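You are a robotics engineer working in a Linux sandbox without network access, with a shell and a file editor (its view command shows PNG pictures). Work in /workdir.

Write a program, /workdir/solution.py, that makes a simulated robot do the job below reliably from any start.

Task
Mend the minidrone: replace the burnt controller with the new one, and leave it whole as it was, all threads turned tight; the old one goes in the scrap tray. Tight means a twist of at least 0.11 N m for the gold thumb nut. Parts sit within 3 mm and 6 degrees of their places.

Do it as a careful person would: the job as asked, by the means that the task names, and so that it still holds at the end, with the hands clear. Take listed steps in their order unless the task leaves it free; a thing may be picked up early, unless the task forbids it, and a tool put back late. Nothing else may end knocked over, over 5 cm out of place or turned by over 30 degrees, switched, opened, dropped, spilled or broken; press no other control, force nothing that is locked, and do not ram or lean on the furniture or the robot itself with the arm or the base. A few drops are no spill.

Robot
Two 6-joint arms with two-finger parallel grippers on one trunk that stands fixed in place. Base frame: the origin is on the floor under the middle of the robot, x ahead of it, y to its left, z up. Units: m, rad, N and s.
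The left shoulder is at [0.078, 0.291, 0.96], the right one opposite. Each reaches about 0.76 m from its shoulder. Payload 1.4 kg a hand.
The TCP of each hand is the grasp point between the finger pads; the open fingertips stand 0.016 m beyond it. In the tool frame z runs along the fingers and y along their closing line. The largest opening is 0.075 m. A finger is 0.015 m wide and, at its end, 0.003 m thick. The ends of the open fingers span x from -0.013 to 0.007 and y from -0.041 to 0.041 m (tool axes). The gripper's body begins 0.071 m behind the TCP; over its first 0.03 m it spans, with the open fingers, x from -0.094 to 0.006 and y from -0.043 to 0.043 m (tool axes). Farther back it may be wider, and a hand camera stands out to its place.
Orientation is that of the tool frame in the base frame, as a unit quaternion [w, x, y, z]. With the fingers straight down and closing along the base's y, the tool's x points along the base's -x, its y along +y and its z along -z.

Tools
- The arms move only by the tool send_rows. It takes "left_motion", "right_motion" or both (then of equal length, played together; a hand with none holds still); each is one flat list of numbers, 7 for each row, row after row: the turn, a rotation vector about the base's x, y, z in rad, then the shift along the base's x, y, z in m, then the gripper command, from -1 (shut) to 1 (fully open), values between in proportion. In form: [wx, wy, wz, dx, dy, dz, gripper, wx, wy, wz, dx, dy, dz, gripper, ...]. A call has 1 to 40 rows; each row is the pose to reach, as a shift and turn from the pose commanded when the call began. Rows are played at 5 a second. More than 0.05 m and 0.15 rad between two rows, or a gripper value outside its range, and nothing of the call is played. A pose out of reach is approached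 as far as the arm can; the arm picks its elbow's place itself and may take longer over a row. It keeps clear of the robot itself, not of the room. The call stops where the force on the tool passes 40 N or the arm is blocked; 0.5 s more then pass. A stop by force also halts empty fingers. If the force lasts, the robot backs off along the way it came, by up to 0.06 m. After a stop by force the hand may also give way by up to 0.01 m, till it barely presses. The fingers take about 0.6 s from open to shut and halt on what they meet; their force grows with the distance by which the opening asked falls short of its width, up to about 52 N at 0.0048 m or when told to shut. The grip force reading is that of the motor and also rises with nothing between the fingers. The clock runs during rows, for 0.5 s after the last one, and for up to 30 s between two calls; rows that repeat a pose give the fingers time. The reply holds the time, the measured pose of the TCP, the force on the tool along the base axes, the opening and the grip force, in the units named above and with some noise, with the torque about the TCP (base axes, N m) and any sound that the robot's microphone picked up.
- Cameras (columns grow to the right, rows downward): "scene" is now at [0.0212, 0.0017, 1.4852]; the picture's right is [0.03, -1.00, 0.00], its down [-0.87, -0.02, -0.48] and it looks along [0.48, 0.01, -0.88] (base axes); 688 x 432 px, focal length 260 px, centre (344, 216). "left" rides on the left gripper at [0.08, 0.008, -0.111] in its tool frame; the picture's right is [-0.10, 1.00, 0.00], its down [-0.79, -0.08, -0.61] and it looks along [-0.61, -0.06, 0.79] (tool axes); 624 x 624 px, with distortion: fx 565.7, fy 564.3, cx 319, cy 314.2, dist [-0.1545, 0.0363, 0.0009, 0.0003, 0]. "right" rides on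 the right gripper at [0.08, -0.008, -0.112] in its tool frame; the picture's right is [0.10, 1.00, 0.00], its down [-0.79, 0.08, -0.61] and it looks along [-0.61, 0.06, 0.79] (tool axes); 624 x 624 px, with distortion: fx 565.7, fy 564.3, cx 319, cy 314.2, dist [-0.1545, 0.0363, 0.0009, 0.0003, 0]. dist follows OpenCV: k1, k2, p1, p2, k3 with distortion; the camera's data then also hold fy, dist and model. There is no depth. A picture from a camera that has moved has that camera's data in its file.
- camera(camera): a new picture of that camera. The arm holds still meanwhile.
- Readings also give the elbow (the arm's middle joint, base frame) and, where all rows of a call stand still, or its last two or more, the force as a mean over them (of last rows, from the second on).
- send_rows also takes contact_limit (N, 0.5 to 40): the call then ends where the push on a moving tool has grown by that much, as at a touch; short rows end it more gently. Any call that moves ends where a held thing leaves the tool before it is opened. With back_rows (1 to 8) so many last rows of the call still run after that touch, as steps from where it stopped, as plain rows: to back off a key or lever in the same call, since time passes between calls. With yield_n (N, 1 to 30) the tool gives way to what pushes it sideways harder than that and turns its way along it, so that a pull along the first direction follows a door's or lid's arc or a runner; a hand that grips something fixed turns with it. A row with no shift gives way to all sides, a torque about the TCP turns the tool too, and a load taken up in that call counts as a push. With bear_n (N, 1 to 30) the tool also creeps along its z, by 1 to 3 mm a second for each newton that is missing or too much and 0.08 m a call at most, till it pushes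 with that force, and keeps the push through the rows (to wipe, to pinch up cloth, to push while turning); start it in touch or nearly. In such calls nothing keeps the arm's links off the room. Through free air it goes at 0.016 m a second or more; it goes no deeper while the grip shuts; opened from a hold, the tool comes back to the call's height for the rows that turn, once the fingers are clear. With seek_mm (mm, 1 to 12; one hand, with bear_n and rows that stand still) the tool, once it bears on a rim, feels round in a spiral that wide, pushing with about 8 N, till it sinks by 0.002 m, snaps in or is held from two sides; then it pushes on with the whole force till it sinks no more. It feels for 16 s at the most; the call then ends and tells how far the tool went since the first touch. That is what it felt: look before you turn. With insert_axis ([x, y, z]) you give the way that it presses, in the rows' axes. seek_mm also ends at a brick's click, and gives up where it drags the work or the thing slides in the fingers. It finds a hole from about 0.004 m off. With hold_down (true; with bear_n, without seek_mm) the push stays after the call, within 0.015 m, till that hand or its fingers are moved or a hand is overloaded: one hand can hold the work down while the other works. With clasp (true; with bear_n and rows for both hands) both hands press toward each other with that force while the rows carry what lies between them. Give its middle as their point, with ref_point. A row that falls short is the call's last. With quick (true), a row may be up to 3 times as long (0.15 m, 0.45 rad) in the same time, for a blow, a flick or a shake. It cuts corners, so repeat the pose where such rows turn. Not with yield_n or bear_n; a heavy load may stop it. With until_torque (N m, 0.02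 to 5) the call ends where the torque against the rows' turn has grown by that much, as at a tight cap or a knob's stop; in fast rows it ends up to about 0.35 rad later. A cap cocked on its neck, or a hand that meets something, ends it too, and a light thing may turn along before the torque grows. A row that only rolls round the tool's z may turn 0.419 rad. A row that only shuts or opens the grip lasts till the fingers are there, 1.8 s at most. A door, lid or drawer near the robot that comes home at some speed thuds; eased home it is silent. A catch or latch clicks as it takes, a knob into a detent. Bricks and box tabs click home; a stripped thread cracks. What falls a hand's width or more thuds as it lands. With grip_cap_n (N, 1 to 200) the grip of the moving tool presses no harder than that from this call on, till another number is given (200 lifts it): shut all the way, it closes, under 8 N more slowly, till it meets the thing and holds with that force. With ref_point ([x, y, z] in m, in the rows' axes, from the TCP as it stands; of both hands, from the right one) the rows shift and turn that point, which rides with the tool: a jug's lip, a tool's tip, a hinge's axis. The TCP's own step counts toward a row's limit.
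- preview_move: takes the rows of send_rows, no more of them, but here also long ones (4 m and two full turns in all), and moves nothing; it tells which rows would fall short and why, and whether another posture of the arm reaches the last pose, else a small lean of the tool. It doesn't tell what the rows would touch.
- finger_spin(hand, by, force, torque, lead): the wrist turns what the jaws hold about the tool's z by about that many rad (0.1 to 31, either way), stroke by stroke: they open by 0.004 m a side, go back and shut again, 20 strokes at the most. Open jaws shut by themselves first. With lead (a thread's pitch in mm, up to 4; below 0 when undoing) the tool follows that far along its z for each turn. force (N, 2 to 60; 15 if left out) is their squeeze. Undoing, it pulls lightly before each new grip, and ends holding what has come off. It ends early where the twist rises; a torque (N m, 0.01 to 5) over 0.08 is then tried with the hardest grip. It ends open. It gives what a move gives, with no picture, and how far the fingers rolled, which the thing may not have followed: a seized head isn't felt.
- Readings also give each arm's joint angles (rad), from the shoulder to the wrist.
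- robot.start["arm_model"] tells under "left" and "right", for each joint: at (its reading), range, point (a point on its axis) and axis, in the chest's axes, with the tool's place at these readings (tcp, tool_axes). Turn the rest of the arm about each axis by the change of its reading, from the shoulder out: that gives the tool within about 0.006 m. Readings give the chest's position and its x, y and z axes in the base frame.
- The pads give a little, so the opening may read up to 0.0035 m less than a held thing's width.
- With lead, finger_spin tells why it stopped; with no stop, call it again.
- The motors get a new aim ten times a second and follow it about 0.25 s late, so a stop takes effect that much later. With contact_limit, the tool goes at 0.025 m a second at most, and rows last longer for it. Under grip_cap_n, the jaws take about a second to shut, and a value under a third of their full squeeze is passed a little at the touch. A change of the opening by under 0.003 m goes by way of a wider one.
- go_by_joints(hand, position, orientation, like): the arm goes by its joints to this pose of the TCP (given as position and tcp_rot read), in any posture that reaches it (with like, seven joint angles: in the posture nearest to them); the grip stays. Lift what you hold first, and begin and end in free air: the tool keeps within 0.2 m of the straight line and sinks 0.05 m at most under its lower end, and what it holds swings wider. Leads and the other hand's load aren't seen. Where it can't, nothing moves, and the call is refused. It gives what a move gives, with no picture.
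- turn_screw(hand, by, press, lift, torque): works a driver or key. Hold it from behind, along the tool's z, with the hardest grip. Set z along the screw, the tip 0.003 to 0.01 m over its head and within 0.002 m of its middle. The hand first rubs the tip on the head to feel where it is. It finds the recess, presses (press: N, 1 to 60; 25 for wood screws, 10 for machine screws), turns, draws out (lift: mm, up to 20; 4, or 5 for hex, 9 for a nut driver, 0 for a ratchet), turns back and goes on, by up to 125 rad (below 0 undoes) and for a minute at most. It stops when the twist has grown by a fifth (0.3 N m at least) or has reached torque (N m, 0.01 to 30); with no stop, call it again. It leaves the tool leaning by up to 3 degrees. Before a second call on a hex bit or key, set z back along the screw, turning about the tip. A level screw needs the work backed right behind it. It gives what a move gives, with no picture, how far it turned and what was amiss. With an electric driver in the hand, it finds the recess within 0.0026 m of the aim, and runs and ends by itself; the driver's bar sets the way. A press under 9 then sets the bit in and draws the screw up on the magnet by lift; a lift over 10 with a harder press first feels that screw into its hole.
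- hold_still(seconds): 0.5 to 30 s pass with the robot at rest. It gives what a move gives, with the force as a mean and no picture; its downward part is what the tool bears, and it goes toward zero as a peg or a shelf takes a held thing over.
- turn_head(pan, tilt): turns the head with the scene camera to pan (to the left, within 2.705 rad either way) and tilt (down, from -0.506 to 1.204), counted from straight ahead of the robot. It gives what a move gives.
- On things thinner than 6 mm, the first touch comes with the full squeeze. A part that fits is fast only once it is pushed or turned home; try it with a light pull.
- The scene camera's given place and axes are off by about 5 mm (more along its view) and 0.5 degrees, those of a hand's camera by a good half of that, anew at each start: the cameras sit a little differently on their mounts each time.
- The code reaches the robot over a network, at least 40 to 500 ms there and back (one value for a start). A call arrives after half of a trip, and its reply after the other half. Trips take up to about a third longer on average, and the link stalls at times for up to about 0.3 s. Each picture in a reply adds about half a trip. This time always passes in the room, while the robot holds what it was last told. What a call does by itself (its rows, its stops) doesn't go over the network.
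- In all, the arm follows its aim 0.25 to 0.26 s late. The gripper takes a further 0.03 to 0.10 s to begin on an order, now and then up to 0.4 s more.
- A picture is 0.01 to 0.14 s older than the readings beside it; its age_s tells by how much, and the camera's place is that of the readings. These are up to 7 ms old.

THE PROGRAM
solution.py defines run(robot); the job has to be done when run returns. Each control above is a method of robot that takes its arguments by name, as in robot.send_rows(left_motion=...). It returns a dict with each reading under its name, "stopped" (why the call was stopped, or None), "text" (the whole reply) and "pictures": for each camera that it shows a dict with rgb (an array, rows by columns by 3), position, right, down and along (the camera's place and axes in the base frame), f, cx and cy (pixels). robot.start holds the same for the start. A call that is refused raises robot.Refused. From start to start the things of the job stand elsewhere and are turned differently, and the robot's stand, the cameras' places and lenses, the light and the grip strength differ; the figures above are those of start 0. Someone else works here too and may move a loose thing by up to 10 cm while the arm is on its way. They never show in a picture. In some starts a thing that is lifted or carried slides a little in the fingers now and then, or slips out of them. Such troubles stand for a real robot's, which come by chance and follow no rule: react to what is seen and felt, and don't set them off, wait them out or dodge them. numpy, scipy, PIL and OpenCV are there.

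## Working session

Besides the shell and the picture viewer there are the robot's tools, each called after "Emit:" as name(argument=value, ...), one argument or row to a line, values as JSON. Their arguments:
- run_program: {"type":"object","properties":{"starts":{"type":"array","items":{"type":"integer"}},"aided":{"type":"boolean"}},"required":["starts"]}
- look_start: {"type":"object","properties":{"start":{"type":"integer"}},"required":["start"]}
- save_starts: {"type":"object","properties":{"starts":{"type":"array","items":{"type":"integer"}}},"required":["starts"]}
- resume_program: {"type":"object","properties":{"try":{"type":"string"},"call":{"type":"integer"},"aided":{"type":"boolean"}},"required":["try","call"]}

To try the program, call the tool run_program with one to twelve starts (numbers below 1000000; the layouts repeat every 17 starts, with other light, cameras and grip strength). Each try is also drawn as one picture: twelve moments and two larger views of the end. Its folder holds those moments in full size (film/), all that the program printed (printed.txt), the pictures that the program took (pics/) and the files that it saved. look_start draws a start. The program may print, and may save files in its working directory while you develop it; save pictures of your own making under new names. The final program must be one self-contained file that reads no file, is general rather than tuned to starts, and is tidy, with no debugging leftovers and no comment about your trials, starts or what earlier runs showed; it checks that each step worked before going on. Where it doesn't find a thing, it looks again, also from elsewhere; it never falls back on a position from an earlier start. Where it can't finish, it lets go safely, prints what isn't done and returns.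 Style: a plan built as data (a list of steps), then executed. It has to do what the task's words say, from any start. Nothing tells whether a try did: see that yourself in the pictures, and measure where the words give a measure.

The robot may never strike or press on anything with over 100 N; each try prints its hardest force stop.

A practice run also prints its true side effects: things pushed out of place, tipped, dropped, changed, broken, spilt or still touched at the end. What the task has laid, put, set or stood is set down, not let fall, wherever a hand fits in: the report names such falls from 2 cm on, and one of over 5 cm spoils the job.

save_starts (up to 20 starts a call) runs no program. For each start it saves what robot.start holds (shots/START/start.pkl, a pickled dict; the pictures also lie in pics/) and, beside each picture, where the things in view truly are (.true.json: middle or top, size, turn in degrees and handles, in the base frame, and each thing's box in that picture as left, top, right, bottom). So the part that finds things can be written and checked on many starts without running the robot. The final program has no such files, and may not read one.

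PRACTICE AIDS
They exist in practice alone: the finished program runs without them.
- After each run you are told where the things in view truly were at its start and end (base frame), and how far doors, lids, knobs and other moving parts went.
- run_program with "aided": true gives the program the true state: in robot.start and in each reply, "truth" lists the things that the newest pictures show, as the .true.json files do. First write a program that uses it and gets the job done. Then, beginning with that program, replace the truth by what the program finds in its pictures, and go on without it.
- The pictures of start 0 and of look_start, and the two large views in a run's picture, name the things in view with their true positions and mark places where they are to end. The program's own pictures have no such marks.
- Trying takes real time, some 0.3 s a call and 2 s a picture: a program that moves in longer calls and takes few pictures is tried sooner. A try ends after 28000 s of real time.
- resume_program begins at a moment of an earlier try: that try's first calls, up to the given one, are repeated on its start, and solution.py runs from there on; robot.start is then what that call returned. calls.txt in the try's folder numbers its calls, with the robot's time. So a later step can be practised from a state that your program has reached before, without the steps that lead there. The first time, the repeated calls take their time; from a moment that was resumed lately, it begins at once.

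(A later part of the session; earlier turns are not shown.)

```bash
cd /workdir && sed -n 225,365p src/f_job.py
```

```text
        peaks = np.array([(*motor, .055) for motor in MOTORS] + [(0, y, top) for y in (-STUD_Y, 0, STUD_Y)])
        clear = (np.linalg.norm((camera - peaks)[..., :2], axis=-1) > .033) | (camera[..., 2] > peaks[:, 2] + .007)
        return clear.all() and arm.bend(T) > .55 and arm.bend(up(T, .045)) > .4

    def grasps(self, part, P, arms=None, tilts=TILTS, far=False):
        """The arms and grasps that can take the part at P, the best first."""
        least, found = self.clearance(part), []
        for arm in arms or self.arms:
            for tilt in tilts:
                for yaw in self.yaws(part, far):
                    G = grasp(part.kind, yaw, tilt)
                    cramped = max(0, .01 - least(apply(P, fingerprint(part.kind, G)))) if P[2, 3] < BENCH + .005 else 0
                    if self.works(arm, P @ G):
                        failures = sum(side == arm.side and np.allclose(G, H) for side, H in part.failed_grasps)
                        strain = tilt + .05 * abs(arm.chain.roll(P @ G)) + arm.distance(P[:3, 3]) + max(0, .95 - arm.bend(P @ G))
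                        found.append((strain + 100 * cramped + .25 * failures, arm, G))
        return [entry[1:] for entry in sorted(found, key=lambda entry: entry[0])]

    def route(self, part, P, goals, *means):
        """An arm, a grasp and a goal such that the part gets there from P in one go."""
        for arm, G in self.grasps(part, P, *means):
            for goal in goals:
                if self.works(arm, goal @ G):
                    return arm, G, goal
        return None

    def detour(self, part, goals, *means):
        """The route to a place on the bench from which the part gets to one of the goals in one go, or else in two."""
        begins = self.grasps(part, part.pose) or self.grasps(part, part.pose, None, FAR_TILTS, part.base is None)
        places = self.bare_places(part) if begins else []
        for _ in range(2):
            ends = {(arm, G.tobytes()): (arm, G) for goal in goals[:8] for arm, G in self.grasps(part, goal, *means)}
            goals, means = [], ()
            for place in places:
                if any(self.works(arm, place @ G) for arm, G in ends.values()):
                    goals.append(place)
                    for arm, G in begins:
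                        if self.works(arm, place @ G):
                            return arm, G, place
        return None

    def stroke(self, nut):
        """The arm, its tilt, and the least and greatest yaw of the longest turn that it can give a nut on its stud."""
        P, best = level(self.frame.pose @ nut.seat, BENCH + nut.seat[2, 3]), (0,)
        for arm in self.arms:
            turns = arm.chain.bearing(P) - yaw_of(P) + np.arange(-18, 19) * .1
            for tilt in (.26, .34, .42, .5):
                good = turns[[self.works(arm, P @ grasp(NUT, yaw, tilt)) for yaw in turns]]
                for run in np.split(good, np.nonzero(np.diff(good) > .15)[0] + 1) if len(good) else []:
                    worth = np.ptp(run) - 2 * tilt - arm.distance(P[:3, 3]) + 2
                    best = max(best, (worth, arm, tilt, run[0], run[-1]), key=lambda entry: entry[0])
        if not best[0]:
            raise Trouble('no arm can turn the %s' % nut.name)
        trace('stroke', best[1].side, np.round(best[2:], 2))
        return best[1:]

    # ---- handling

    def go(self, arm, T, opening=None):
        for other in self.arms:
            if other is not arm:
                other.rest()
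        arm.travel(T, opening)

    def servo(self, arm, root, goal, tolerance, opening=None, tries=5):
        """Comes to rest at goal(), which is measured anew with each look. A hand that has come down low and near
        enough stays there, for what it holds may have caught on."""
        for _ in range(tries):
            arm.settle(goal(), opening)
            self.look(arm, root)
            miss = difference(arm.pose, goal())
            trace('servo', mm(miss))
            if np.linalg.norm(miss * [1, 1, .2, .02, .02, .03]) < (.0025 if miss[2] < -.003 else tolerance):
                return

    def straddle(self, arm, part, G):
        """Brings the open fingers to both sides of a part, to the grasp G."""
        root, start = part.root, yaw_of(part.pose)

        def goal():
            P = part.pose
            return P @ spin(0 if part.kind.period else start - yaw_of(P)) @ G

        self.meet(arm)
        clear = max(piece.top for piece in part.kind.model) - part.kind.low + (.003 if root is self.jig else .007)
        slack = .0011 + part.kind.low / 4
        self.go(arm, up(goal(), clear + .03), WIDE)
        self.look(arm, root, 60)
        for _ in range(4):
            self.servo(arm, root, lambda: up(goal(), clear), .0018, gape(part.kind))
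            if part.share < .2:
                raise Trouble('the %s is not where it was' % part.name)
            arm.lower(goal(), .8 * slack)
            self.look(arm, root)
            miss = difference(arm.pose, goal())
            trace('straddle', mm(miss))
            if np.linalg.norm(miss[:2]) < (.0025 if root is self.jig else .004) and abs(miss[2]) < slack:
                return
            arm.move(up(arm.pose, clear))
        raise Trouble('the fingers do not get round the %s' % part.name)

    def close(self, arm, part):
        """Shuts the fingers on a part, which centres it between them."""
        arm.relax(0., grip_cap_n=NUT_FORCE if part.kind is NUT else GRIP_FORCE)
        trace('gap', arm.gap)
        if not self.grips(arm, part):
            raise Trouble('the fingers have not got the %s' % part.name)
        local = inv(arm.pose) @ part.pose
        local[1, 3] = -local[1, 1] * part.kind.bulge / 2
        if part.kind is NUT:
            local = local @ spin(heading_of(inv(local)) - np.pi / 2)
        part.base, part.local, part.play = arm, local, UPRIGHT if part.kind is NUT else HELD

    def pick(self, arm, part, G):
        root = part.root
        part.failed_grasps.append((arm.side, G))
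        self.straddle(arm, part, G)
        self.close(arm, part)
        part.failed_grasps.clear()
        arm.move(up(arm.pose, part.kind.rise + .008 if root is self.jig else .015))
        if root is self.jig:
            self.look(arm, root)

    def fetch(self, part, goals, *means):
        """Takes a part so that the hand can bring it to one of goals(), by way of the bench if need be."""
        for _ in range(4):
            if isinstance(part.base, Arm):
                for goal in goals():
                    if self.works(part.base, goal @ inv(part.local)):
                        return goal
                self.put_aside(part)
            if part.base is None:
                self.find(part)
            choices = goals()
            way = self.route(part, part.pose, choices, *means) or self.detour(part, choices, *means)
            if not way:
                raise Trouble('no arm can move the %s' % part.name)
            arm, G, goal = way
            trace('route', part.name, arm.side, mm((inv(self.jig.pose) @ goal)[:3, 3], 0), round(yaw_of(goal), 2), round(heading_of(part.pose @ G), 2))
            self.pick(arm, part, G)
            if any(goal is choice for choice in choices):
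```

```bash
cd /workdir && grep -n "screw_on first" runs/032_start38/trace.txt; awk '/screw_on first/{f=1} f' runs/032_start38/trace.txt | cut -c1-190 | head -110
```

```text
408:933.1 n=486 ===== screw_on first nut
933.1 n=486 ===== screw_on first nut
937.5 n=488 find first nut False 0.86 0.0
937.5 n=488    look first nut fir:59/70 jump [ 0.  -0.  -0.5]
937.5 n=488 route first nut left [  0. -42.  54.] -0.82 -0.05
940.5 n=490    look first nut fir:50/70 jump [ 0.  -0.   1.6]
944.4 n=492    look first nut fir:58/70 jump [ 0.  -0.  -0.7]
944.4 n=492 servo [ 0.4  0.3 -1.6  3.8  4.3  3.1]
948.4 n=495 lowered 1.4
948.4 n=496    look first nut fir:57/70 jump [ 0.  -0.  -0.1]
948.4 n=496 straddle [0.2 0.4 1.3 3.5 2.2 2.8]
949.6 n=497 gap 0.018
955.6 n=499 REALIGN [ -5. -15.  64. -10.  -3.  -9.]
955.6 n=500    look jig jig:63/72 fra:103/149 new:19/26 fli:44/49 can:75/119 fir:34/43 jump [-1.8 -0.2 -0.2]
959.3 n=502    look jig jig:47/66 fra:91/168 new:19/29 fli:56/64 can:58/86 fir:37/43 jump [-0.1 -0.3  1.2]
959.3 n=502 servo [-3.9  6.3 -5.2 18.9 23.5  4.9]
962.8 n=504    look jig jig:42/59 fra:109/166 new:21/29 fli:55/64 can:51/86 fir:37/43 jump [ 1.7  2.7 -0.8]
962.8 n=504 servo [-3.   6.8 -9.3 14.8 30.4  2.2]
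966.2 n=506    look jig jig:47/62 fra:103/168 new:19/29 fli:48/64 can:56/87 fir:37/43 jump [-0.1 -0.  -0.1]
966.2 n=506 servo [-3.4  6.1 -3.9 20.8 13.8 -1.2]
969.7 n=508    look jig jig:50/62 fra:110/165 new:20/28 fli:55/60 can:82/93 fir:38/43 jump [ 0.2 -0.3  0.3]
969.7 n=508 servo [-3.3  1.2 -3.1  4.4 18.9 -4.4]
973.1 n=510    look jig jig:60/76 fra:105/157 new:20/27 fli:50/55 can:95/116 fir:37/43 jump [0.4 0.8 0.1]
973.1 n=510 servo [  6.7  -2.5   8.2 -13.4 -25.8  -0.6]
976.5 n=512    look jig jig:47/64 fra:106/166 new:21/29 fli:53/65 can:52/88 fir:41/43 jump [-0.7 -0.7 -0.2]
976.5 n=512 servo [-3.3 -1.  -3.3  1.4 12.5 -2.5]
978.3 n=513 press 1.7 6.6
979.5 n=514 press -3.3 6.4
980.3 n=516    look jig jig:43/62 fra:107/163 new:21/29 fli:54/65 can:55/85 fir:41/43 jump [-0.3 -1.2 -0.1]
980.3 n=516 offered [-3.3 -1.1  6.5]
983.2 n=519    look jig jig:28/30 fra:55/153 new:26/34 fli:53/74 can:60/95 fir:42/43 jump [-0.4  1.6 -0.8]
987.6 n=524    look jig jig:30/30 fra:63/156 new:26/34 fli:46/74 can:57/99 fir:41/43 jump [ 0.5 -0.3 -1.3]
987.6 n=524 pulled 7.3 lift 2.5 gain 1.0
989.6 n=525 put back [-1.3 -1.  -1.5]
992.7 n=528    look jig jig:51/68 fra:92/155 new:21/28 fli:48/65 can:53/90 fir:17/70 jump [1.5 0.3 1.6]
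999.5 n=530    look jig jig:52/68 fra:102/158 new:21/28 fli:51/64 can:54/90 fir:16/70 jump [ 0.4  0.1 -0.2]
999.5 n=530 wind 5.1 [-0.1 -1.4 -1.1]
1006.6 n=532    look jig jig:51/68 fra:89/156 new:21/28 fli:48/63 can:56/91 fir:17/70 jump [ 0.4 -0.1 -0. ]
1006.6 n=532 wind 5.15 [ 0.1  0.9 -0.8]
1013.7 n=534    look jig jig:55/71 fra:91/157 new:21/28 fli:47/63 can:51/91 fir:18/70 jump [-0.3  0.2  0.2]
1013.7 n=534 wind 5.58 [ 0.2  0.1 -0. ]
1020.3 n=536    look jig jig:55/70 fra:94/158 new:21/28 fli:46/64 can:54/91 fir:22/70 jump [ 0.3 -0.  -0.1]
1020.3 n=536 wind 5.75 [ 1.  -0.6  0.4]
1027.0 n=538    look jig jig:53/72 fra:89/157 new:19/29 fli:50/64 can:53/91 fir:17/70 jump [ 0.2 -0.  -0. ]
1027.0 n=538 wind 5.65 [-0.2 -0.5 -0.2]
1033.6 n=540    look jig jig:54/69 fra:98/156 new:21/28 fli:48/64 can:54/90 fir:24/70 jump [-0.4 -0.1  0.2]
1033.6 n=540 wind 5.23 [ 0.7 -1.3  0.2]
1040.5 n=542    look jig jig:45/62 fra:89/158 new:20/29 fli:51/64 can:58/93 fir:12/70 jump [ 0.4 -0.1  0. ]
1040.5 n=542 wind 5.23 [-1.2  1.4 -0.3]
1047.4 n=544    look jig jig:49/68 fra:92/157 new:21/28 fli:53/64 can:54/90 fir:18/70 jump [ 0.1 -0.1 -0.4]
1047.4 n=544 wind 4.89 [-0.3  0.  -0.7]
1054.1 n=546    look jig jig:52/70 fra:88/158 new:21/28 fli:48/64 can:55/91 fir:22/70 jump [-0.1  0.2 -0. ]
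1054.1 n=546 wind 5.84 [ 0.6  0.4 -0.1]
1061.0 n=548    look jig jig:51/72 fra:91/157 new:19/29 fli:48/64 can:54/91 fir:17/70 jump [ 0.1 -0.1  0.4]
1061.0 n=548 wind 5.91 [-0.2 -0.4 -0.2]
1068.1 n=550    look jig jig:54/70 fra:91/158 new:21/28 fli:47/64 can:55/93 fir:23/70 jump [ 0.  -0.1 -0.2]
1068.1 n=550 wind 6.66 [ 0.3 -0.5  0.7]
1075.0 n=552    look jig jig:57/71 fra:90/157 new:21/28 fli:50/64 can:50/91 fir:16/70 jump [-0.4  0.   0.2]
1075.0 n=552 wind 5.99 [-0.1 -0.   0.1]
1081.8 n=554    look jig jig:56/72 fra:94/157 new:21/28 fli:51/64 can:53/91 fir:18/70 jump [-0.  -0.  -0.3]
1081.8 n=554 wind 5.49 [-0.5 -0.1 -0.2]
1088.5 n=556    look jig jig:55/72 fra:93/157 new:21/28 fli:49/64 can:53/91 fir:20/70 jump [ 0.2 -0.1  0.1]
1088.5 n=556 wind 5.67 [-0.3 -0.4  0.2]
1095.4 n=558    look jig jig:54/70 fra:89/156 new:21/28 fli:49/64 can:54/91 fir:17/70 jump [0.3 0.2 0.3]
1095.4 n=558 wind 5.45 [-0.1  0.4 -0.4]
1102.0 n=560    look jig jig:56/72 fra:96/157 new:20/28 fli:48/64 can:53/90 fir:23/70 jump [-0.3 -0.2 -0.1]
1102.0 n=560 wind 5.3 [ 0.3 -1.4  0.2]
1108.9 n=562    look jig jig:51/68 fra:99/156 new:19/28 fli:52/64 can:56/92 fir:18/70 jump [ 0.   0.1 -0.1]
1108.9 n=562 wind 5.15 [-0.4  0.6 -0.5]
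1115.6 n=564    look jig jig:51/69 fra:85/156 new:21/28 fli:51/64 can:56/91 fir:18/70 jump [ 0.2 -0.  -0.4]
1115.6 n=564 wind 5.34 [-0.7 -0.6 -0. ]
1122.7 n=566    look jig jig:54/70 fra:87/155 new:21/28 fli:48/64 can:56/91 fir:18/70 jump [ 0.2 -0.2  0.3]
1122.7 n=566 wind 5.93 [0.9 1.  0.4]
1129.5 n=568    look jig jig:52/70 fra:89/157 new:21/28 fli:50/64 can:55/91 fir:15/70 jump [-0.2  0.   0.1]
1129.5 n=568 wind 6.0 [0.3 0.2 0.3]
1134.7 n=571 twist 0.02
1136.1 n=572 twist 0.09
1137.5 n=573 twist 0.07
1138.9 n=574 twist 0.1
1140.2 n=575 twist 0.11
1141.4 n=576 twist 0.13
1142.6 n=577 twist 0.07
1143.9 n=578 twist 0.04
1145.3 n=579 twist 0.02
1149.1 n=582    look jig jig:54/72 fra:105/155 new:21/28 fli:54/63 can:85/96 fir:18/70 jump [-0.3  0.1 -0. ]
1154.3 n=585 twist 0.04
1155.7 n=586 twist 0.08
1157.1 n=587 twist 0.09
1158.4 n=588 twist 0.11
1159.6 n=589 twist 0.14
1160.8 n=590 twist 0.12
1161.9 n=591 twist 0.1
1163.1 n=592 twist 0.12
1164.3 n=593 twist 0.11
1165.4 n=594 twist 0.13
1166.6 n=595 twist 0.1
1168.1 n=596 twist 0.08
1172.0 n=599    look jig jig:53/70 fra:99/155 new:20/28 fli:55/62 can:79/95 fir:23/70 jump [0.  0.2 0.3]
1177.2 n=602 twist 0.06
1178.6 n=603 twist 0.06
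1179.9 n=604 twist 0.07
1181.4 n=605 twist 0.15
1182.6 n=606 twist 0.13
1183.7 n=607 twist 0.15
1184.9 n=608 twist 0.13
1186.1 n=609 twist 0.13
1187.2 n=610 twist 0.12
1188.4 n=611 twist 0.09
1189.8 n=612 twist 0.05
1193.5 n=615    look jig jig:56/70 fra:101/155 new:21/28 fli:48/58 can:74/95 fir:20/70 jump [ 0.4 -0.6  0.4]
1198.5 n=618 twist 0.02
```

```bash
cd /workdir && cat src/d_arm.py
```

```text
# ---------------------------------------------------------------------- arms

JOINTS = [0, 1, 3, 4, 5, 6]                                  # the third joint of the readings never moves
FRICTION = np.array([7.5, 28, 15, 16, 16, 15]) * 1e-3        # how far each joint trails its command
DOWNWARD = np.array([1, 1, 1, -1, 1, 1])                     # the ways the joints turn on a last approach
OFFSET_SPREAD = np.repeat([.03, .008], (6, 3))
WRIST_STIFFNESS = 8.5                                        # N m for each radian that the last joint trails
WIDE = 0.075
TRAVEL = BENCH + .12                                         # at this height the hand clears the drone
NEAREST = 0.26                                               # nearer than this the hand meets the robot's stand


class Trouble(Exception):
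    """A step did not come off."""


def hand_turn(yaw, tilt):
    """Fingers down and leaning by tilt toward yaw, with the camera behind them."""
    return pose(rot([0, 0, yaw]) @ rot([0, -tilt, 0]) @ np.diag([-1., 1, -1]))


def heading_of(T):
    return np.arctan2(-T[1, 0], -T[0, 0])


def up(T, height):
    return shift(z=height) @ T


def raised(T):
    return up(T, max(0, TRAVEL - T[2, 3]))


class Chain:
    """The kinematics of one arm."""

    def __init__(self, start, side):
        model, chest = start['arm_model'][side], np.array(start['chest position'])
        self.axes = np.array(model['axis'])[JOINTS]
        self.axes /= np.linalg.norm(self.axes, axis=1)[:, None]
        self.points = np.array(model['point'])[JOINTS] + chest
        self.rest = np.array(model['at'])[JOINTS]
        self.range = np.array(model['range'])[JOINTS]
        self.tool = pose(rot(rotvec(np.array(model['tool_axes']).T)), model['tcp'] + chest)

    def forward(self, q):
        """The tool's pose and its Jacobian."""
        T, points, axes = np.eye(4), [], []
        for axis, point, angle in zip(self.axes, self.points, q - self.rest):
            points.append(apply(T, point))
            axes.append(T[:3, :3] @ axis)
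            turn = rot(axis * angle)
            T = T @ pose(turn, point - turn @ point)
        T = T @ self.tool
        return T, np.r_[np.cross(axes, T[:3, 3] - points).T, np.transpose(axes)]

    def pose(self, q):
        return self.forward(q)[0]

    def bearing(self, T):
        return np.arctan2(T[1, 3] - self.points[0, 1], T[0, 3] - self.points[0, 0])

    def roll(self, T):
        """How far the hand is turned from the way the arm points."""
        return wrap(heading_of(T) - self.bearing(T))

    def guess(self, T):
        """Rough joint angles for T, with the elbow up."""
        sense = self.axes[0, 2]
        return np.array([sense * self.bearing(T), .6, 1.3, 1, 1.57, -sense * self.roll(T)])

    def solve(self, T, q):
        """The joint angles near q that give T, or None."""
        q = np.array(q, float)
        for _ in range(20):
            at, J = self.forward(q)
            error = difference(T, at)
            if np.abs(error).max() < 1e-6:
                return q
            step = np.linalg.solve(J.T @ J + 1e-6 * np.eye(6), J.T @ error)
            q += step * min(1, 0.4 / np.abs(step).max())
            if q[2] < .1:
                break
        return None


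class Arm:
    """One arm with its hand camera. Poses are true ones: the joint readings put right by the offsets last seen,
    which are an angle for each joint and a shift of the whole arm."""

    def __init__(self, robot, side):
        self.robot, self.side, self.chain = robot, side, Chain(robot.start, side)
        self.offsets, self.bias = np.zeros(9), np.zeros(6)
        self.take(robot.start)
        self.command, self.aim, self.opening = self.q.copy(), self.q.copy(), self.gap
        view = View(robot.start['pictures'][side])
        self.given_mount = inv(self.chain.pose(self.q)) @ view.given
        self.mount, self.finger_views, self.anchors = self.given_mount, [], []
        self.calibrate(view)
        self.home = shift(.28, np.sign(self.chain.points[0, 1]) * .4, .98) @ hand_turn(0, 0)

    def take(self, reply):
        """Merges the rounded readings of joints and tool into joint angles."""
        q = np.array(reply[self.side + '_joint angles'])[JOINTS]
        w, *xyz = reply[self.side + '_tcp_rot']
        at, J = self.chain.forward(q)
        error = difference(pose(Rotation.from_quat([*xyz, w]).as_matrix(), reply[self.side + '_position']), at)
        weight = 1 / np.repeat([7e-5, 6e-4], 3)
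        self.q = q + np.linalg.lstsq(np.r_[J * weight[:, None], np.eye(6) / 5e-4],
                                     np.r_[error * weight, np.zeros(6)], rcond=None)[0]
        self.gap = reply[self.side + '_finger_gap']
        return reply

    def pose_at(self, q):
        return shift(*self.offsets[6:]) @ self.chain.pose(q + self.offsets[:6])

    @property
    def pose(self):
        return self.pose_at(self.q)

    @property
    def eye(self):
        return self.pose @ self.mount

    def room(self, q):
        """How far these readings are from the joints' limits."""
        return np.minimum(q - self.chain.range[:, 0], self.chain.range[:, 1] - q).min()

    def readings(self, T, near):
        """The joint readings near the given ones at which the tool is at T, or None."""
        q = self.chain.solve(shift(*-self.offsets[6:]) @ T, near + self.offsets[:6])
        return None if q is None else q - self.offsets[:6]

    def bend(self, T):
        """How far the elbow is bent at T; nought where the arm is too near its stand or its limits."""
        if T[0, 3] < NEAREST or abs(self.chain.roll(T)) > 2.1:
            return 0
        q = self.readings(T, self.chain.guess(T))
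        return q[2] if q is not None and self.room(q) > (.09 if self.anchors else .18) else 0

    def distance(self, places):
        return np.linalg.norm(places[..., :2] - self.chain.points[0, :2], axis=-1)

    def angles(self, T, near):
        """The readings for T; where that is just out of reach, for T with the hand leaning outward."""
        bearing = self.chain.bearing(T)
        for lean in np.arange(0, .5, .02):
            q = self.readings(moved(T, lean * np.array([0, 0, 0, np.sin(bearing), -np.cos(bearing), 0])), near)
            if q is not None and q[2] > .3 and self.room(q) > .035:
                return q
        raise Trouble('a pose is out of reach')

    def play(self, commands, openings=None, **options):
        """Sends joint commands as rows, with the fingers' opening for each."""
        openings = np.broadcast_to(self.opening if openings is None else openings, len(commands))
        most = (.13, .4) if options.get('quick') else (.045, .14)
        rows, last = [], self.command
        for command, opening in zip(commands, openings):
            step = difference(self.chain.pose(command), self.chain.pose(last))
            count = int(max(np.linalg.norm(step[:3]) / most[0], np.linalg.norm(step[3:]) / most[1])) + 1
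            rows += [(last + (command - last) * (i + 1) / count, opening) for i in range(count)]
            last = command
        rows += rows[-1:] * 2 * ('quick' in options)
        for first in range(0, len(rows), 40):
            batch, origin = rows[first:first + 40], self.chain.pose(self.command)
            motion = [float(number) for command, opening in batch for number in
                      (*np.roll(difference(self.chain.pose(command), origin), 3), np.clip(2 * opening / WIDE - 1, -1, 1))]
            reply = self.take(self.robot.send_rows(**{self.side + '_motion': motion}, **options))
            self.command, self.opening = batch[-1]
            trace_play(self)
            if reply['stopped']:
                self.take(self.robot.hold_still(seconds=.5))
                self.command, self.aim = self.q.copy(), self.q.copy()
                raise Trouble('the arm stopped: %s' % reply['stopped'])
        return reply

    def ahead(self, path):
        """Commands that run ahead of a path of joint angles by what friction takes."""
        lead, last, commands = np.clip(self.command - self.bias - self.aim, -FRICTION, FRICTION), self.aim, []
        for q in path:
            lead = np.clip(lead + 8 * (q - last), -FRICTION, FRICTION)
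            commands.append(q + lead + self.bias)
            last = q
        self.aim = last
        return commands

    def line(self, T, pace, start=None):
        """Joint angles along the straight way to T, slowing toward its end. What is level in the hand stays so."""
        path, chain = [self.aim if start is None else start], self.chain
        here = self.pose_at(path[0])
        turn = chain.bearing(T) + chain.roll(T) - chain.bearing(here) - chain.roll(here)
        way = difference(pose(rot([0, 0, -turn]) @ T[:3, :3], T[:3, 3]), here)
        length = max(np.linalg.norm(way[:3]), .2 * np.hypot(turn, np.linalg.norm(way[3:])))
        for part in np.linspace(0, 1, int(1.5 * length / pace) + 3)[1:] if length > 1e-4 else []:
            part = part * part * (3 - 2 * part)
            path.append(self.angles(moved(moved(here, way * part), np.eye(6)[5] * turn * part), path[-1]))
        return path[1:] or path

    def move(self, T, pace=.004, **options):
        return self.play(self.ahead(self.line(T, pace)), **options)

    def travel(self, T, opening=None):
        """Goes to T over the top of things, taking the offsets seen nearest to there."""
        if self.anchors:
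            self.offsets = min(self.anchors[::-1], key=lambda anchor: np.linalg.norm(
                difference(anchor[0], T) * np.repeat([1, .05], 3)))[1]
        path = self.line(raised(self.pose_at(self.aim)), .03)
        rising = len(path)
        for goal, pace in ((raised(T), .04), (T, .025)):
            path += self.line(goal, pace, path[-1])
        opening = self.opening if opening is None else opening
        self.play(self.ahead(path), [self.opening] * rising + [opening] * (len(path) - rising), quick=True)
        self.realign()

    def realign(self):
        """A free arm that ends far from its aim shows that the robot has changed the command by itself."""
        miss = self.aim - self.q
        if np.abs(miss).max() > .06:
            trace('REALIGN', mm(miss, 0))
            self.command, self.aim = self.command - miss, self.q.copy()

    def rest(self):
        if np.abs(difference(self.pose, self.home)[:3]).max() > .04:
            self.travel(self.home)

    def settle(self, T, opening=None):
        """Comes to rest at T, all joints creeping up to it from the same side."""
        self.aim = self.angles(T, self.aim)
        leads = [-FRICTION - .02] * 3 + [FRICTION - short for short in np.arange(6, -1, -1) * .004] + [FRICTION] * 2 + [0]
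        self.play([self.aim + self.bias + DOWNWARD * lead for lead in leads], opening)
        self.realign()
        self.bias += .4 * (self.aim - self.q)

    def lower(self, T, tolerance):
        """Comes down to T in two moves, of which the second makes up for the first, and anew if it ends too far off."""
        for _ in range(4):
            self.move(up(T, .004))
            self.move(up(T, .004 + T[2, 3] - self.pose[2, 3]))
            self.relax()
            trace('lowered', mm(self.pose[2, 3] - T[2, 3]))
            if abs(self.pose[2, 3] - T[2, 3]) < tolerance:
                return
            self.move(up(T, .012))

    def relax(self, opening=None, **options):
        """Takes the strain off the joints, so that they stay as they are, and sets the fingers."""
        self.aim = self.q.copy()
        return self.play([self.q + self.bias] * (1 if opening is None else 3), opening, **options)

    def picture(self):
        return View(self.robot.camera(camera=self.side)['pictures'][self.side])

    def screens(self):
        return [planes @ self.mount for planes in hand_bodies(self.gap)]

    def calibrate(self, view):
        """Finds where the camera sits on the hand from the outline of the open fingers."""
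        def fitted(views, mount):
            x, counts = refine(views, lambda x: [inv(mount) @ twist(x)] * len(views), lambda poses: [outline] * len(views),
                               [.003] * 6, (12, 8, 6, 4, 3, 2, 2))
            return counts[:, 0].sum(), inv(twist(x)) @ mount

        def best(views, mounts):
            return max((fitted(views, mount) for mount in mounts), key=lambda fit: fit[0])[1]

        outline, steps = finger_outline(WIDE), np.arange(-2, 3) * .0035
        self.finger_views.append(view)
        guess = best([view], [self.given_mount @ shift(*offset) for offset in product(steps, steps, (-.007, 0, .007))])
        self.mount = best(self.finger_views, [self.mount, guess])

    def anchor(self, T):
        """Takes the least offsets that put the tool where it was seen or felt to be."""
        for _ in range(5):
            J = np.c_[self.chain.forward(self.q + self.offsets[:6])[1], np.eye(6)[:, :3]]
            wanted = difference(T, self.pose) + J @ self.offsets
            self.offsets = OFFSET_SPREAD * np.linalg.lstsq(J * OFFSET_SPREAD, wanted, rcond=None)[0]
        self.anchors = [old for old in self.anchors if np.abs(difference(old[0], T)).max() > .03] + [(T, self.offsets)]
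```

```bash
cd /workdir && sed -n 365,402p src/f_job.py; cat src/z_dev.py; grep -h -E "pulled|put back" runs/032_*/trace.txt | cut -c1-100
```

```text
            if any(goal is choice for choice in choices):
                return goal
            self.set_down(part, goal)
        raise Trouble('the %s does not get into a hand' % part.name)

    def put_aside(self, part):
        arm = part.base
        for place in self.bare_places(part):
            if self.works(arm, place @ inv(part.local)):
                return self.set_down(part, place)
        raise Trouble('there is no room for the %s' % part.name)

    def press(self, arm, goal, deepest):
        """Lowers the hand step by step toward goal and beyond. Tells whether something has come to bear it."""
        heights = [arm.pose[2, 3] - goal[2, 3]]
        for aim in np.arange(heights[0] - .005, -deepest, -.005):
            arm.move(up(goal, aim))
            heights.append(arm.pose[2, 3] - goal[2, 3])
            trace('press', mm(aim), mm(heights[-1]))
            if len(heights) > 2 and heights[-3] - heights[-1] < .004:
                return arm.relax()
        arm.relax()

    def let_go(self, part, base, play):
        arm = part.base
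        arm.relax(gape(part.kind))
        part.heading = heading_of(arm.pose)
        part.hand_to(base, play)
        arm.move(up(arm.pose, .03), .008)
        return arm

    def set_down(self, part, place):
        arm, goal = part.base, place @ inv(part.local)
        trace('set down', part.name, mm((inv(self.jig.pose) @ place)[:2, 3], 0), round(yaw_of(place), 2), 'room', mm(self.clearance(part)(apply(place, footprint(part.kind))), 0))
        self.go(arm, up(goal, .045))
        self.check_course(arm)
        arm.move(up(goal, .02), .008)
        if not self.press(arm, goal, .035) or arm.pose[2, 3] > goal[2, 3] + .012:


# ------------------------------------------------------------- dev harness
import pickle, traceback, time, base64, zlib
np.set_printoptions(precision=4, suppress=True, linewidth=200)
LOG = []; SPY = None; RESUME = None; TEXT = []
def note(kind, **kw):
    LOG.append(dict(kind=kind, **kw))
def mm(x, d=1): return np.round(np.asarray(x) * 1000, d)
def trace(*a):
    TEXT.append('%5.1f n=%d ' % (SPY.t, SPY.n) + ' '.join(str(round(float(x), 3)) if isinstance(x, (float, np.floating)) else str(x) for x in a))
class Stop(BaseException): pass
def trace_stop(job):
    note('step', n=SPY.n, state=snapshot(job)); raise Stop()
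def trace_play(a): note('play', n=SPY.n, side=a.side, aim=a.aim.copy(), q=a.q.copy(), command=a.command.copy(), bias=a.bias.copy())
def trace_truth(job, *names):
    if SPY.truth: trace('   truth', [(t['name'][:6], mm(np.array(t['centre']) - SPY.origin, 0).tolist(), t['yaw'], t['tilt']) for t in SPY.truth if 'centre' in t and any(n in t['name'] for n in names)])
def trace_look(job, arm, things, fit, before):
    eye = things[0].pose @ inv(fit.seen)
    trace('   look', things[0].name, ' '.join('%s:%d/%d' % (t.name[:3], t.met, t.shown) for t in things), 'jump', mm(difference(eye @ inv(arm.mount), before)[:3]))
    note('look', n=SPY.n, side=arm.side, eye=eye, mount=arm.mount, gap=arm.gap, tag=job.step, q=arm.q, offsets=arm.offsets, poses={t.name: t.pose for t in things}, counts={t.name: (t.met, t.shown) for t in things}, state=snapshot(job), seen=fit.seen)
class Spy:
    def __init__(s, robot):
        s.r = robot; s.start = robot.start; s.Refused = robot.Refused; s.n = 0; s.truth = robot.start.get('truth'); s.t = 0
    @property
    def origin(s):
        c = [t for t in s.start['truth'] if t['name'] == 'minidrone frame'] or [t for t in s.truth if t['name'] == 'minidrone frame']
        return np.r_[c[0]['centre'][:2], BENCH] if c else np.zeros(3)
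    def __getattr__(s, name):
        f = getattr(s.r, name)
        def call(**kw):
            s.n += 1
            o = f(**kw)
            if o.get('truth'): s.truth = o['truth']
            s.t = o.get('time_s', s.t)
            small = {k: v for k, v in o.items() if k != 'pictures'}
            small['pictures'] = {c: {k: v for k, v in p.items() if k != 'rgb'} for c, p in (o.get('pictures') or {}).items()}
            note('call', n=s.n, name=name, kw=kw, o=small)
            if o.get('stopped'): trace('STOPPED', o['stopped'])
            for line in o.get('text', '').split('\n'):
                if 'sound' in line or 'heard' in line: trace('SOUND', line)
            return o
        return call
PLAYS = 'GAUGED UPRIGHT STANDING FIXED SEATED THREADED LYING HELD LOOSE GRIPPED'.split()
def snapshot(job):
    nm = lambda b: None if b is None else b.side if isinstance(b, Arm) else b.name
    plain = lambda o, skip: {k: v for k, v in o.__dict__.items() if k not in skip}
    return pickle.loads(pickle.dumps(dict(index=job.index,
        arms={a.side: dict(plain(a, ('robot', 'chain', 'finger_views')), finger_views=[None] * len(a.finger_views)) for a in job.arms},
        things=[dict(plain(t, ('kind',)), stroke=t.stroke and (t.stroke[0].side, *t.stroke[1:]), base=nm(t.base), play=([p for p in PLAYS if globals().get(p) is t.play] or [t.play])[0]) for t in job.things])))
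def restore(job, S, bench):
    by = dict(job.named); by.update({a.side: a for a in job.arms}); by[None] = None
    for h, d in S['arms'].items():
        by[h].__dict__.update(d); by[h].finger_views = [None] * 4 if d['finger_views'] else []
    for d in S['things']:
        t = by[d['name']]; t.__dict__.update(d); t.base = by[d['base']]; t.stroke = d['stroke'] and (by[d['stroke'][0]], *d['stroke'][1:]); t.play = globals()[d['play']] if isinstance(d['play'], str) else d['play']
    job.bench = BenchMap.__new__(BenchMap); job.bench.__dict__.update(bench)
def run(robot):
    global SPY
    SPY = spy = Spy(robot); job = None
    try:
        first = 0
        if RESUME:
            st, S, bench, spy.n = pickle.loads(zlib.decompress(base64.b64decode(RESUME)))
            for p in st['pictures'].values(): p['rgb'] = np.zeros((8, 8, 3))
            spy.start = st
        job = Job(spy)
        if RESUME:
            restore(job, S, bench); first = job.index = S['index']
        (globals().get('experiment') or dev_plan)(job, first)
    except Stop:
        pass
    except Exception:
        trace("FAIL", " < ".join("%s:%d" % (f.name, f.lineno) for f in traceback.extract_tb(__import__("sys").exc_info()[2])[:1:-1]), traceback.format_exc().strip().split("\n")[-1])
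    finally:
        st = {k: v for k, v in spy.start.items() if k != 'pictures'}
        st['pictures'] = {c: {k: v for k, v in p.items() if k != 'rgb'} for c, p in (spy.start.get('pictures') or {}).items()}
        st['bench'] = job and job.bench and job.bench.__dict__
        pickle.dump((st, LOG), open('log.pkl', 'wb')); open('trace.txt', 'w').write('\n'.join(TEXT) + '\n')
def trace_step(job, *step):
    job.step = step; job.index = PLAN.index(step)
    trace('=====', *step); note('step', n=SPY.n, state=snapshot(job))
TROUBLES = [0]; MOST_TROUBLES = 6
def trace_trouble(job, trouble):
    trace('TROUBLE', trouble, " < ".join("%s:%d" % (f.name, f.lineno) for f in traceback.extract_tb(trouble.__traceback__)[:0:-1])); trace_truth(job, *[n.split()[-1] for n in job.step[1:]])
    note('step', n=SPY.n, state=snapshot(job)); TROUBLES[0] += 1
    if TROUBLES[0] > MOST_TROUBLES: raise Stop()
def dev_plan(job, first):
    undone = job.carry_out(PLAN[first:])
    if undone: job.give_up()
    trace('UNDONE' if undone else 'MENDED', undone[:1]); print(TEXT[-1])
150.7 n=49 pulled 7.8 lift 3.2 gain 2.1
372.0 n=145 pulled 4.2 lift 2.6 gain -0.2
374.3 n=146 put back [-0.4  1.9 -1. ]
389.0 n=156 pulled 3.6 lift 2.8 gain -0.5
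391.1 n=157 put back [ 0.1  2.2 -0.6]
406.6 n=168 pulled 3.5 lift 3.1 gain -0.5
408.9 n=169 put back [ 0.7  0.3 -0.9]
425.7 n=181 pulled 3.5 lift 3.6 gain -0.2
428.1 n=182 put back [-0.1  2.3 -0.7]
445.0 n=194 pulled -0.2 lift 3.3 gain -0.4
447.5 n=195 put back [-1.3  2.1 -1.5]
497.6 n=225 pulled 8.9 lift 4.2 gain 3.0
856.8 n=445 pulled 4.7 lift 3.2 gain -0.0
859.5 n=446 put back [-1.7 -1.1 -1.2]
1062.0 n=544 pulled 5.0 lift 3.1 gain 0.1
1064.3 n=545 put back [-0.3 -1.1 -1.3]
248.7 n=95 pulled 10.0 lift 4.6 gain 4.4
433.6 n=183 pulled 5.9 lift 6.3 gain -0.0
435.1 n=184 put back [0.6 0.4 4.6]
436.1 n=185 put back [0.7 0.7 0.3]
447.4 n=194 pulled 11.7 lift 5.7 gain 5.4
941.3 n=493 pulled 4.8 lift 2.8 gain -0.4
942.9 n=494 put back [-0.7 -1.2 -1.2]
1144.7 n=593 pulled 3.8 lift 4.0 gain 0.1
1146.4 n=594 put back [-0.9 -1.3 -0.3]
173.0 n=63 pulled 5.1 lift 3.3 gain 0.0
174.7 n=64 put back [0.4 1.7 0. ]
186.9 n=74 pulled 9.4 lift 3.3 gain 3.9
319.5 n=127 pulled 10.9 lift 5.0 gain 4.4
740.1 n=394 pulled 4.4 lift 5.1 gain -0.0
742.0 n=395 put back [-1.4 -1.2 -0.8]
930.5 n=483 pulled 3.6 lift 3.6 gain 0.1
932.2 n=484 put back [-0.6  0.  -0.2]
293.5 n=133 pulled 5.4 lift 4.5 gain 0.2
295.6 n=134 put back [0.8 1.2 1. ]
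296.6 n=135 put back [1.2 2.1 0.7]
307.1 n=144 pulled 10.5 lift 4.9 gain 4.9
459.5 n=210 pulled 11.9 lift 6.9 gain 6.2
987.6 n=524 pulled 7.3 lift 2.5 gain 1.0
989.6 n=525 put back [-1.3 -1.  -1.5]
```

```bash
cd /workdir && awk '$1>330 && $1<505' runs/032_start18/trace.txt | cut -c1-200; grep -E "TROUBLE|STOPPED" runs/032_start18/trace.txt | cut -c1-220
```

```text
332.9 n=123 stroke right [ 0.26 -4.36 -0.76]
341.5 n=125    look jig jig:78/80 fra:75/106 bur:0/9 fli:0/15 can:49/74 sec:69/70 jump [ 0.4 -2.2  0.4]
345.4 n=127    look jig jig:71/74 fra:74/112 bur:0/14 fli:19/36 can:47/89 sec:68/70 jump [-0.5  0.6 -0.5]
345.4 n=127 servo [ -0.    5.1  -3.9  -6.8 -13.4  15.3]
349.2 n=129    look jig jig:74/76 fra:80/115 bur:0/12 fli:9/24 can:46/86 sec:68/70 jump [ 0.  -0.2  0. ]
349.2 n=129 servo [  0.7   2.1  -1.5  -0.8 -12.1   6.5]
352.9 n=131    look jig jig:72/74 fra:82/117 bur:0/13 fli:8/18 can:52/85 sec:69/70 jump [ 0.1 -0.   0.2]
352.9 n=131 servo [ 0.7  2.2 -1.  -4.9 -9.1  4.7]
356.8 n=133    look jig jig:69/72 fra:79/116 bur:0/13 fli:8/18 can:52/86 sec:68/70 jump [ 0.1  0.3 -0.2]
356.8 n=133 servo [-0.2  1.  -1.3 -2.  -3.   3.5]
361.3 n=136 lowered 1.5
361.3 n=137    look jig jig:65/67 fra:69/110 bur:0/14 fli:13/36 can:55/90 sec:64/70 jump [-0.1  0.7  0.1]
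361.3 n=137 straddle [ 0.5  1.4  1.5 -0.7 -3.3  2.8]
363.1 n=138 gap 0.019
368.1 n=141    look jig jig:55/87 fra:122/168 bur:18/24 fli:41/50 can:73/94 sec:34/44 jump [-2.7 -2.  -0.1]
372.0 n=145    look jig jig:58/86 fra:122/168 bur:19/24 fli:42/50 can:75/95 sec:34/44 jump [ 1.8  0.5 -2.6]
372.0 n=145 pulled 4.2 lift 2.6 gain -0.2
374.3 n=146 put back [-0.4  1.9 -1. ]
379.2 n=149    look jig jig:69/70 fra:72/101 bur:0/15 fli:10/24 can:52/87 sec:62/70 jump [3.6 1.2 0.4]
381.0 n=150 gap 0.019
386.0 n=153    look jig jig:38/80 fra:113/161 bur:19/24 fli:42/52 can:72/95 sec:31/44 jump [-4.4 -0.8  0. ]
389.0 n=156    look jig jig:47/80 fra:120/161 bur:19/24 fli:45/52 can:75/95 sec:32/44 jump [ 1.2 -0.1 -1.1]
389.0 n=156 pulled 3.6 lift 2.8 gain -0.5
391.1 n=157 put back [ 0.1  2.2 -0.6]
395.9 n=160    look jig jig:66/70 fra:74/108 bur:2/16 fli:9/25 can:53/87 sec:63/70 jump [3.5 0.6 0.1]
397.7 n=161 gap 0.019
402.6 n=164    look jig jig:45/80 fra:111/161 bur:18/24 fli:45/52 can:73/95 sec:33/44 jump [-3.9 -1.1 -0.2]
406.6 n=168    look jig jig:45/80 fra:119/160 bur:18/24 fli:43/52 can:78/95 sec:31/44 jump [ 0.1  1.5 -2.5]
406.6 n=168 pulled 3.5 lift 3.1 gain -0.5
408.9 n=169 put back [ 0.7  0.3 -0.9]
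413.8 n=172    look jig jig:63/72 fra:71/108 bur:1/15 fli:0/27 can:54/90 sec:63/70 jump [3.7 1.  0. ]
415.6 n=173 gap 0.019
420.5 n=176    look jig jig:48/80 fra:118/161 bur:18/24 fli:46/52 can:70/95 sec:28/44 jump [-4.  -1.5 -0.1]
425.7 n=181    look jig jig:51/80 fra:119/161 bur:18/24 fli:46/52 can:76/95 sec:31/44 jump [ 1.6 -0.3 -2.6]
425.7 n=181 pulled 3.5 lift 3.6 gain -0.2
428.1 n=182 put back [-0.1  2.3 -0.7]
432.9 n=185    look jig jig:71/72 fra:72/109 bur:1/16 fli:4/27 can:54/91 sec:61/70 jump [3.5 1.3 0.1]
434.8 n=186 gap 0.019
439.7 n=189    look jig jig:29/62 fra:108/151 bur:18/24 fli:45/52 can:74/101 sec:5/44 jump [-5.1 -1.4 -0.5]
439.7 n=189 refit second nut 0.133 0.368 [ 7.6 -0.2  3.  10.8 15.3 -7.4]
445.0 n=194    look jig jig:47/64 fra:108/150 bur:19/24 fli:46/52 can:78/98 sec:24/50 jump [-1.  -0.8 -4.1]
445.0 n=194 refit second nut 0.499 0.566 [ 4.6 -0.  -5.5 -8.7 54.3  3.8]
445.0 n=194 pulled -0.2 lift 3.3 gain -0.4
447.5 n=195 put back [-1.3  2.1 -1.5]
452.4 n=198    look jig jig:69/72 fra:68/106 bur:0/15 fli:0/26 can:52/88 sec:63/70 jump [4.8 0.6 0.9]
454.1 n=199 gap 0.019
456.8 n=200 STOPPED stopped in row 10 (right hand): the held thing left the tool; the commanded pose is now the measured one
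458.0 n=201 TROUBLE the arm stopped: stopped in row 10 (right hand): the held thing left the tool; the commanded pose is now the measured one play:603 < comes_off:1326 < unscrew:1428
458.0 n=201    truth [('gold t', [97.0, 168.0, 9.0], 112.0, 0), ('gold t', [0.0, -43.0, 69.0], -120.0, 0)]
461.4 n=203 stroke right [ 0.26 -4.36 -0.76]
467.9 n=205    look jig jig:73/74 fra:76/106 bur:0/7 fli:4/17 can:51/68 sec:70/70 jump [-2.   2.2  0.1]
471.9 n=207    look jig jig:66/68 fra:70/103 bur:0/9 fli:5/19 can:51/77 sec:66/70 jump [ 0.9 -1.1 -0.7]
471.9 n=207 servo [  1.1  -5.4   3.8  -3.2  27.5 -23.6]
475.7 n=209    look jig jig:64/67 fra:72/107 bur:0/11 fli:5/20 can:47/82 sec:67/70 jump [ 0.  -0.1  0. ]
475.7 n=209 servo [ 1.3 -1.8  3.9 -1.2 10.1 -9.4]
479.5 n=211    look jig jig:67/69 fra:72/107 bur:0/12 fli:4/21 can:52/83 sec:68/70 jump [-0.2  0.1 -0. ]
479.5 n=211 servo [ 0.9 -1.4  2.9 -0.8 10.8 -8.6]
484.0 n=214 lowered 3.4
489.4 n=218 lowered 0.2
489.4 n=219    look jig jig:58/64 fra:76/110 bur:1/14 fli:11/36 can:52/92 sec:66/70 jump [ 0.8  0.4 -0.2]
489.4 n=219 straddle [ 0.8  0.5  0.   1.5  2.1 -2. ]
491.3 n=220 gap 0.019
495.7 n=223    look jig jig:48/88 fra:129/169 bur:17/24 fli:45/50 can:78/96 sec:38/44 jump [-3.9 -2.4 -0.6]
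497.6 n=225    look jig jig:73/98 fra:128/171 bur:15/24 fli:42/50 can:81/96 sec:39/44 jump [ 2.3 -1.  -2.6]
497.6 n=225 pulled 8.9 lift 4.2 gain 3.0
500.5 n=227    look jig jig:98/106 fra:135/178 bur:16/24 fli:43/46 can:85/101 sec:37/44 jump [ 0.6 -1.3 -1.5]
500.5 n=227 ===== set_aside second nut
500.5 n=227 set down second nut [-104.  192.] -0.0 room 28.0
292.5 n=101 STOPPED stopped in row 10 (right hand): the held thing left the tool; the commanded pose is now the measured one
293.7 n=102 TROUBLE the arm stopped: stopped in row 10 (right hand): the held thing left the tool; the commanded pose is now the measured one play:603 < comes_off:1326 < unscrew:1428
328.4 n=120 STOPPED stopped in row 14 (right hand): the held thing left the tool; the commanded pose is now the measured one
329.6 n=121 TROUBLE the arm stopped: stopped in row 14 (right hand): the held thing left the tool; the commanded pose is now the measured one play:603 < comes_off:1326 < unscrew:1428
456.8 n=200 STOPPED stopped in row 10 (right hand): the held thing left the tool; the commanded pose is now the measured one
458.0 n=201 TROUBLE the arm stopped: stopped in row 10 (right hand): the held thing left the tool; the commanded pose is now the measured one play:603 < comes_off:1326 < unscrew:1428
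```

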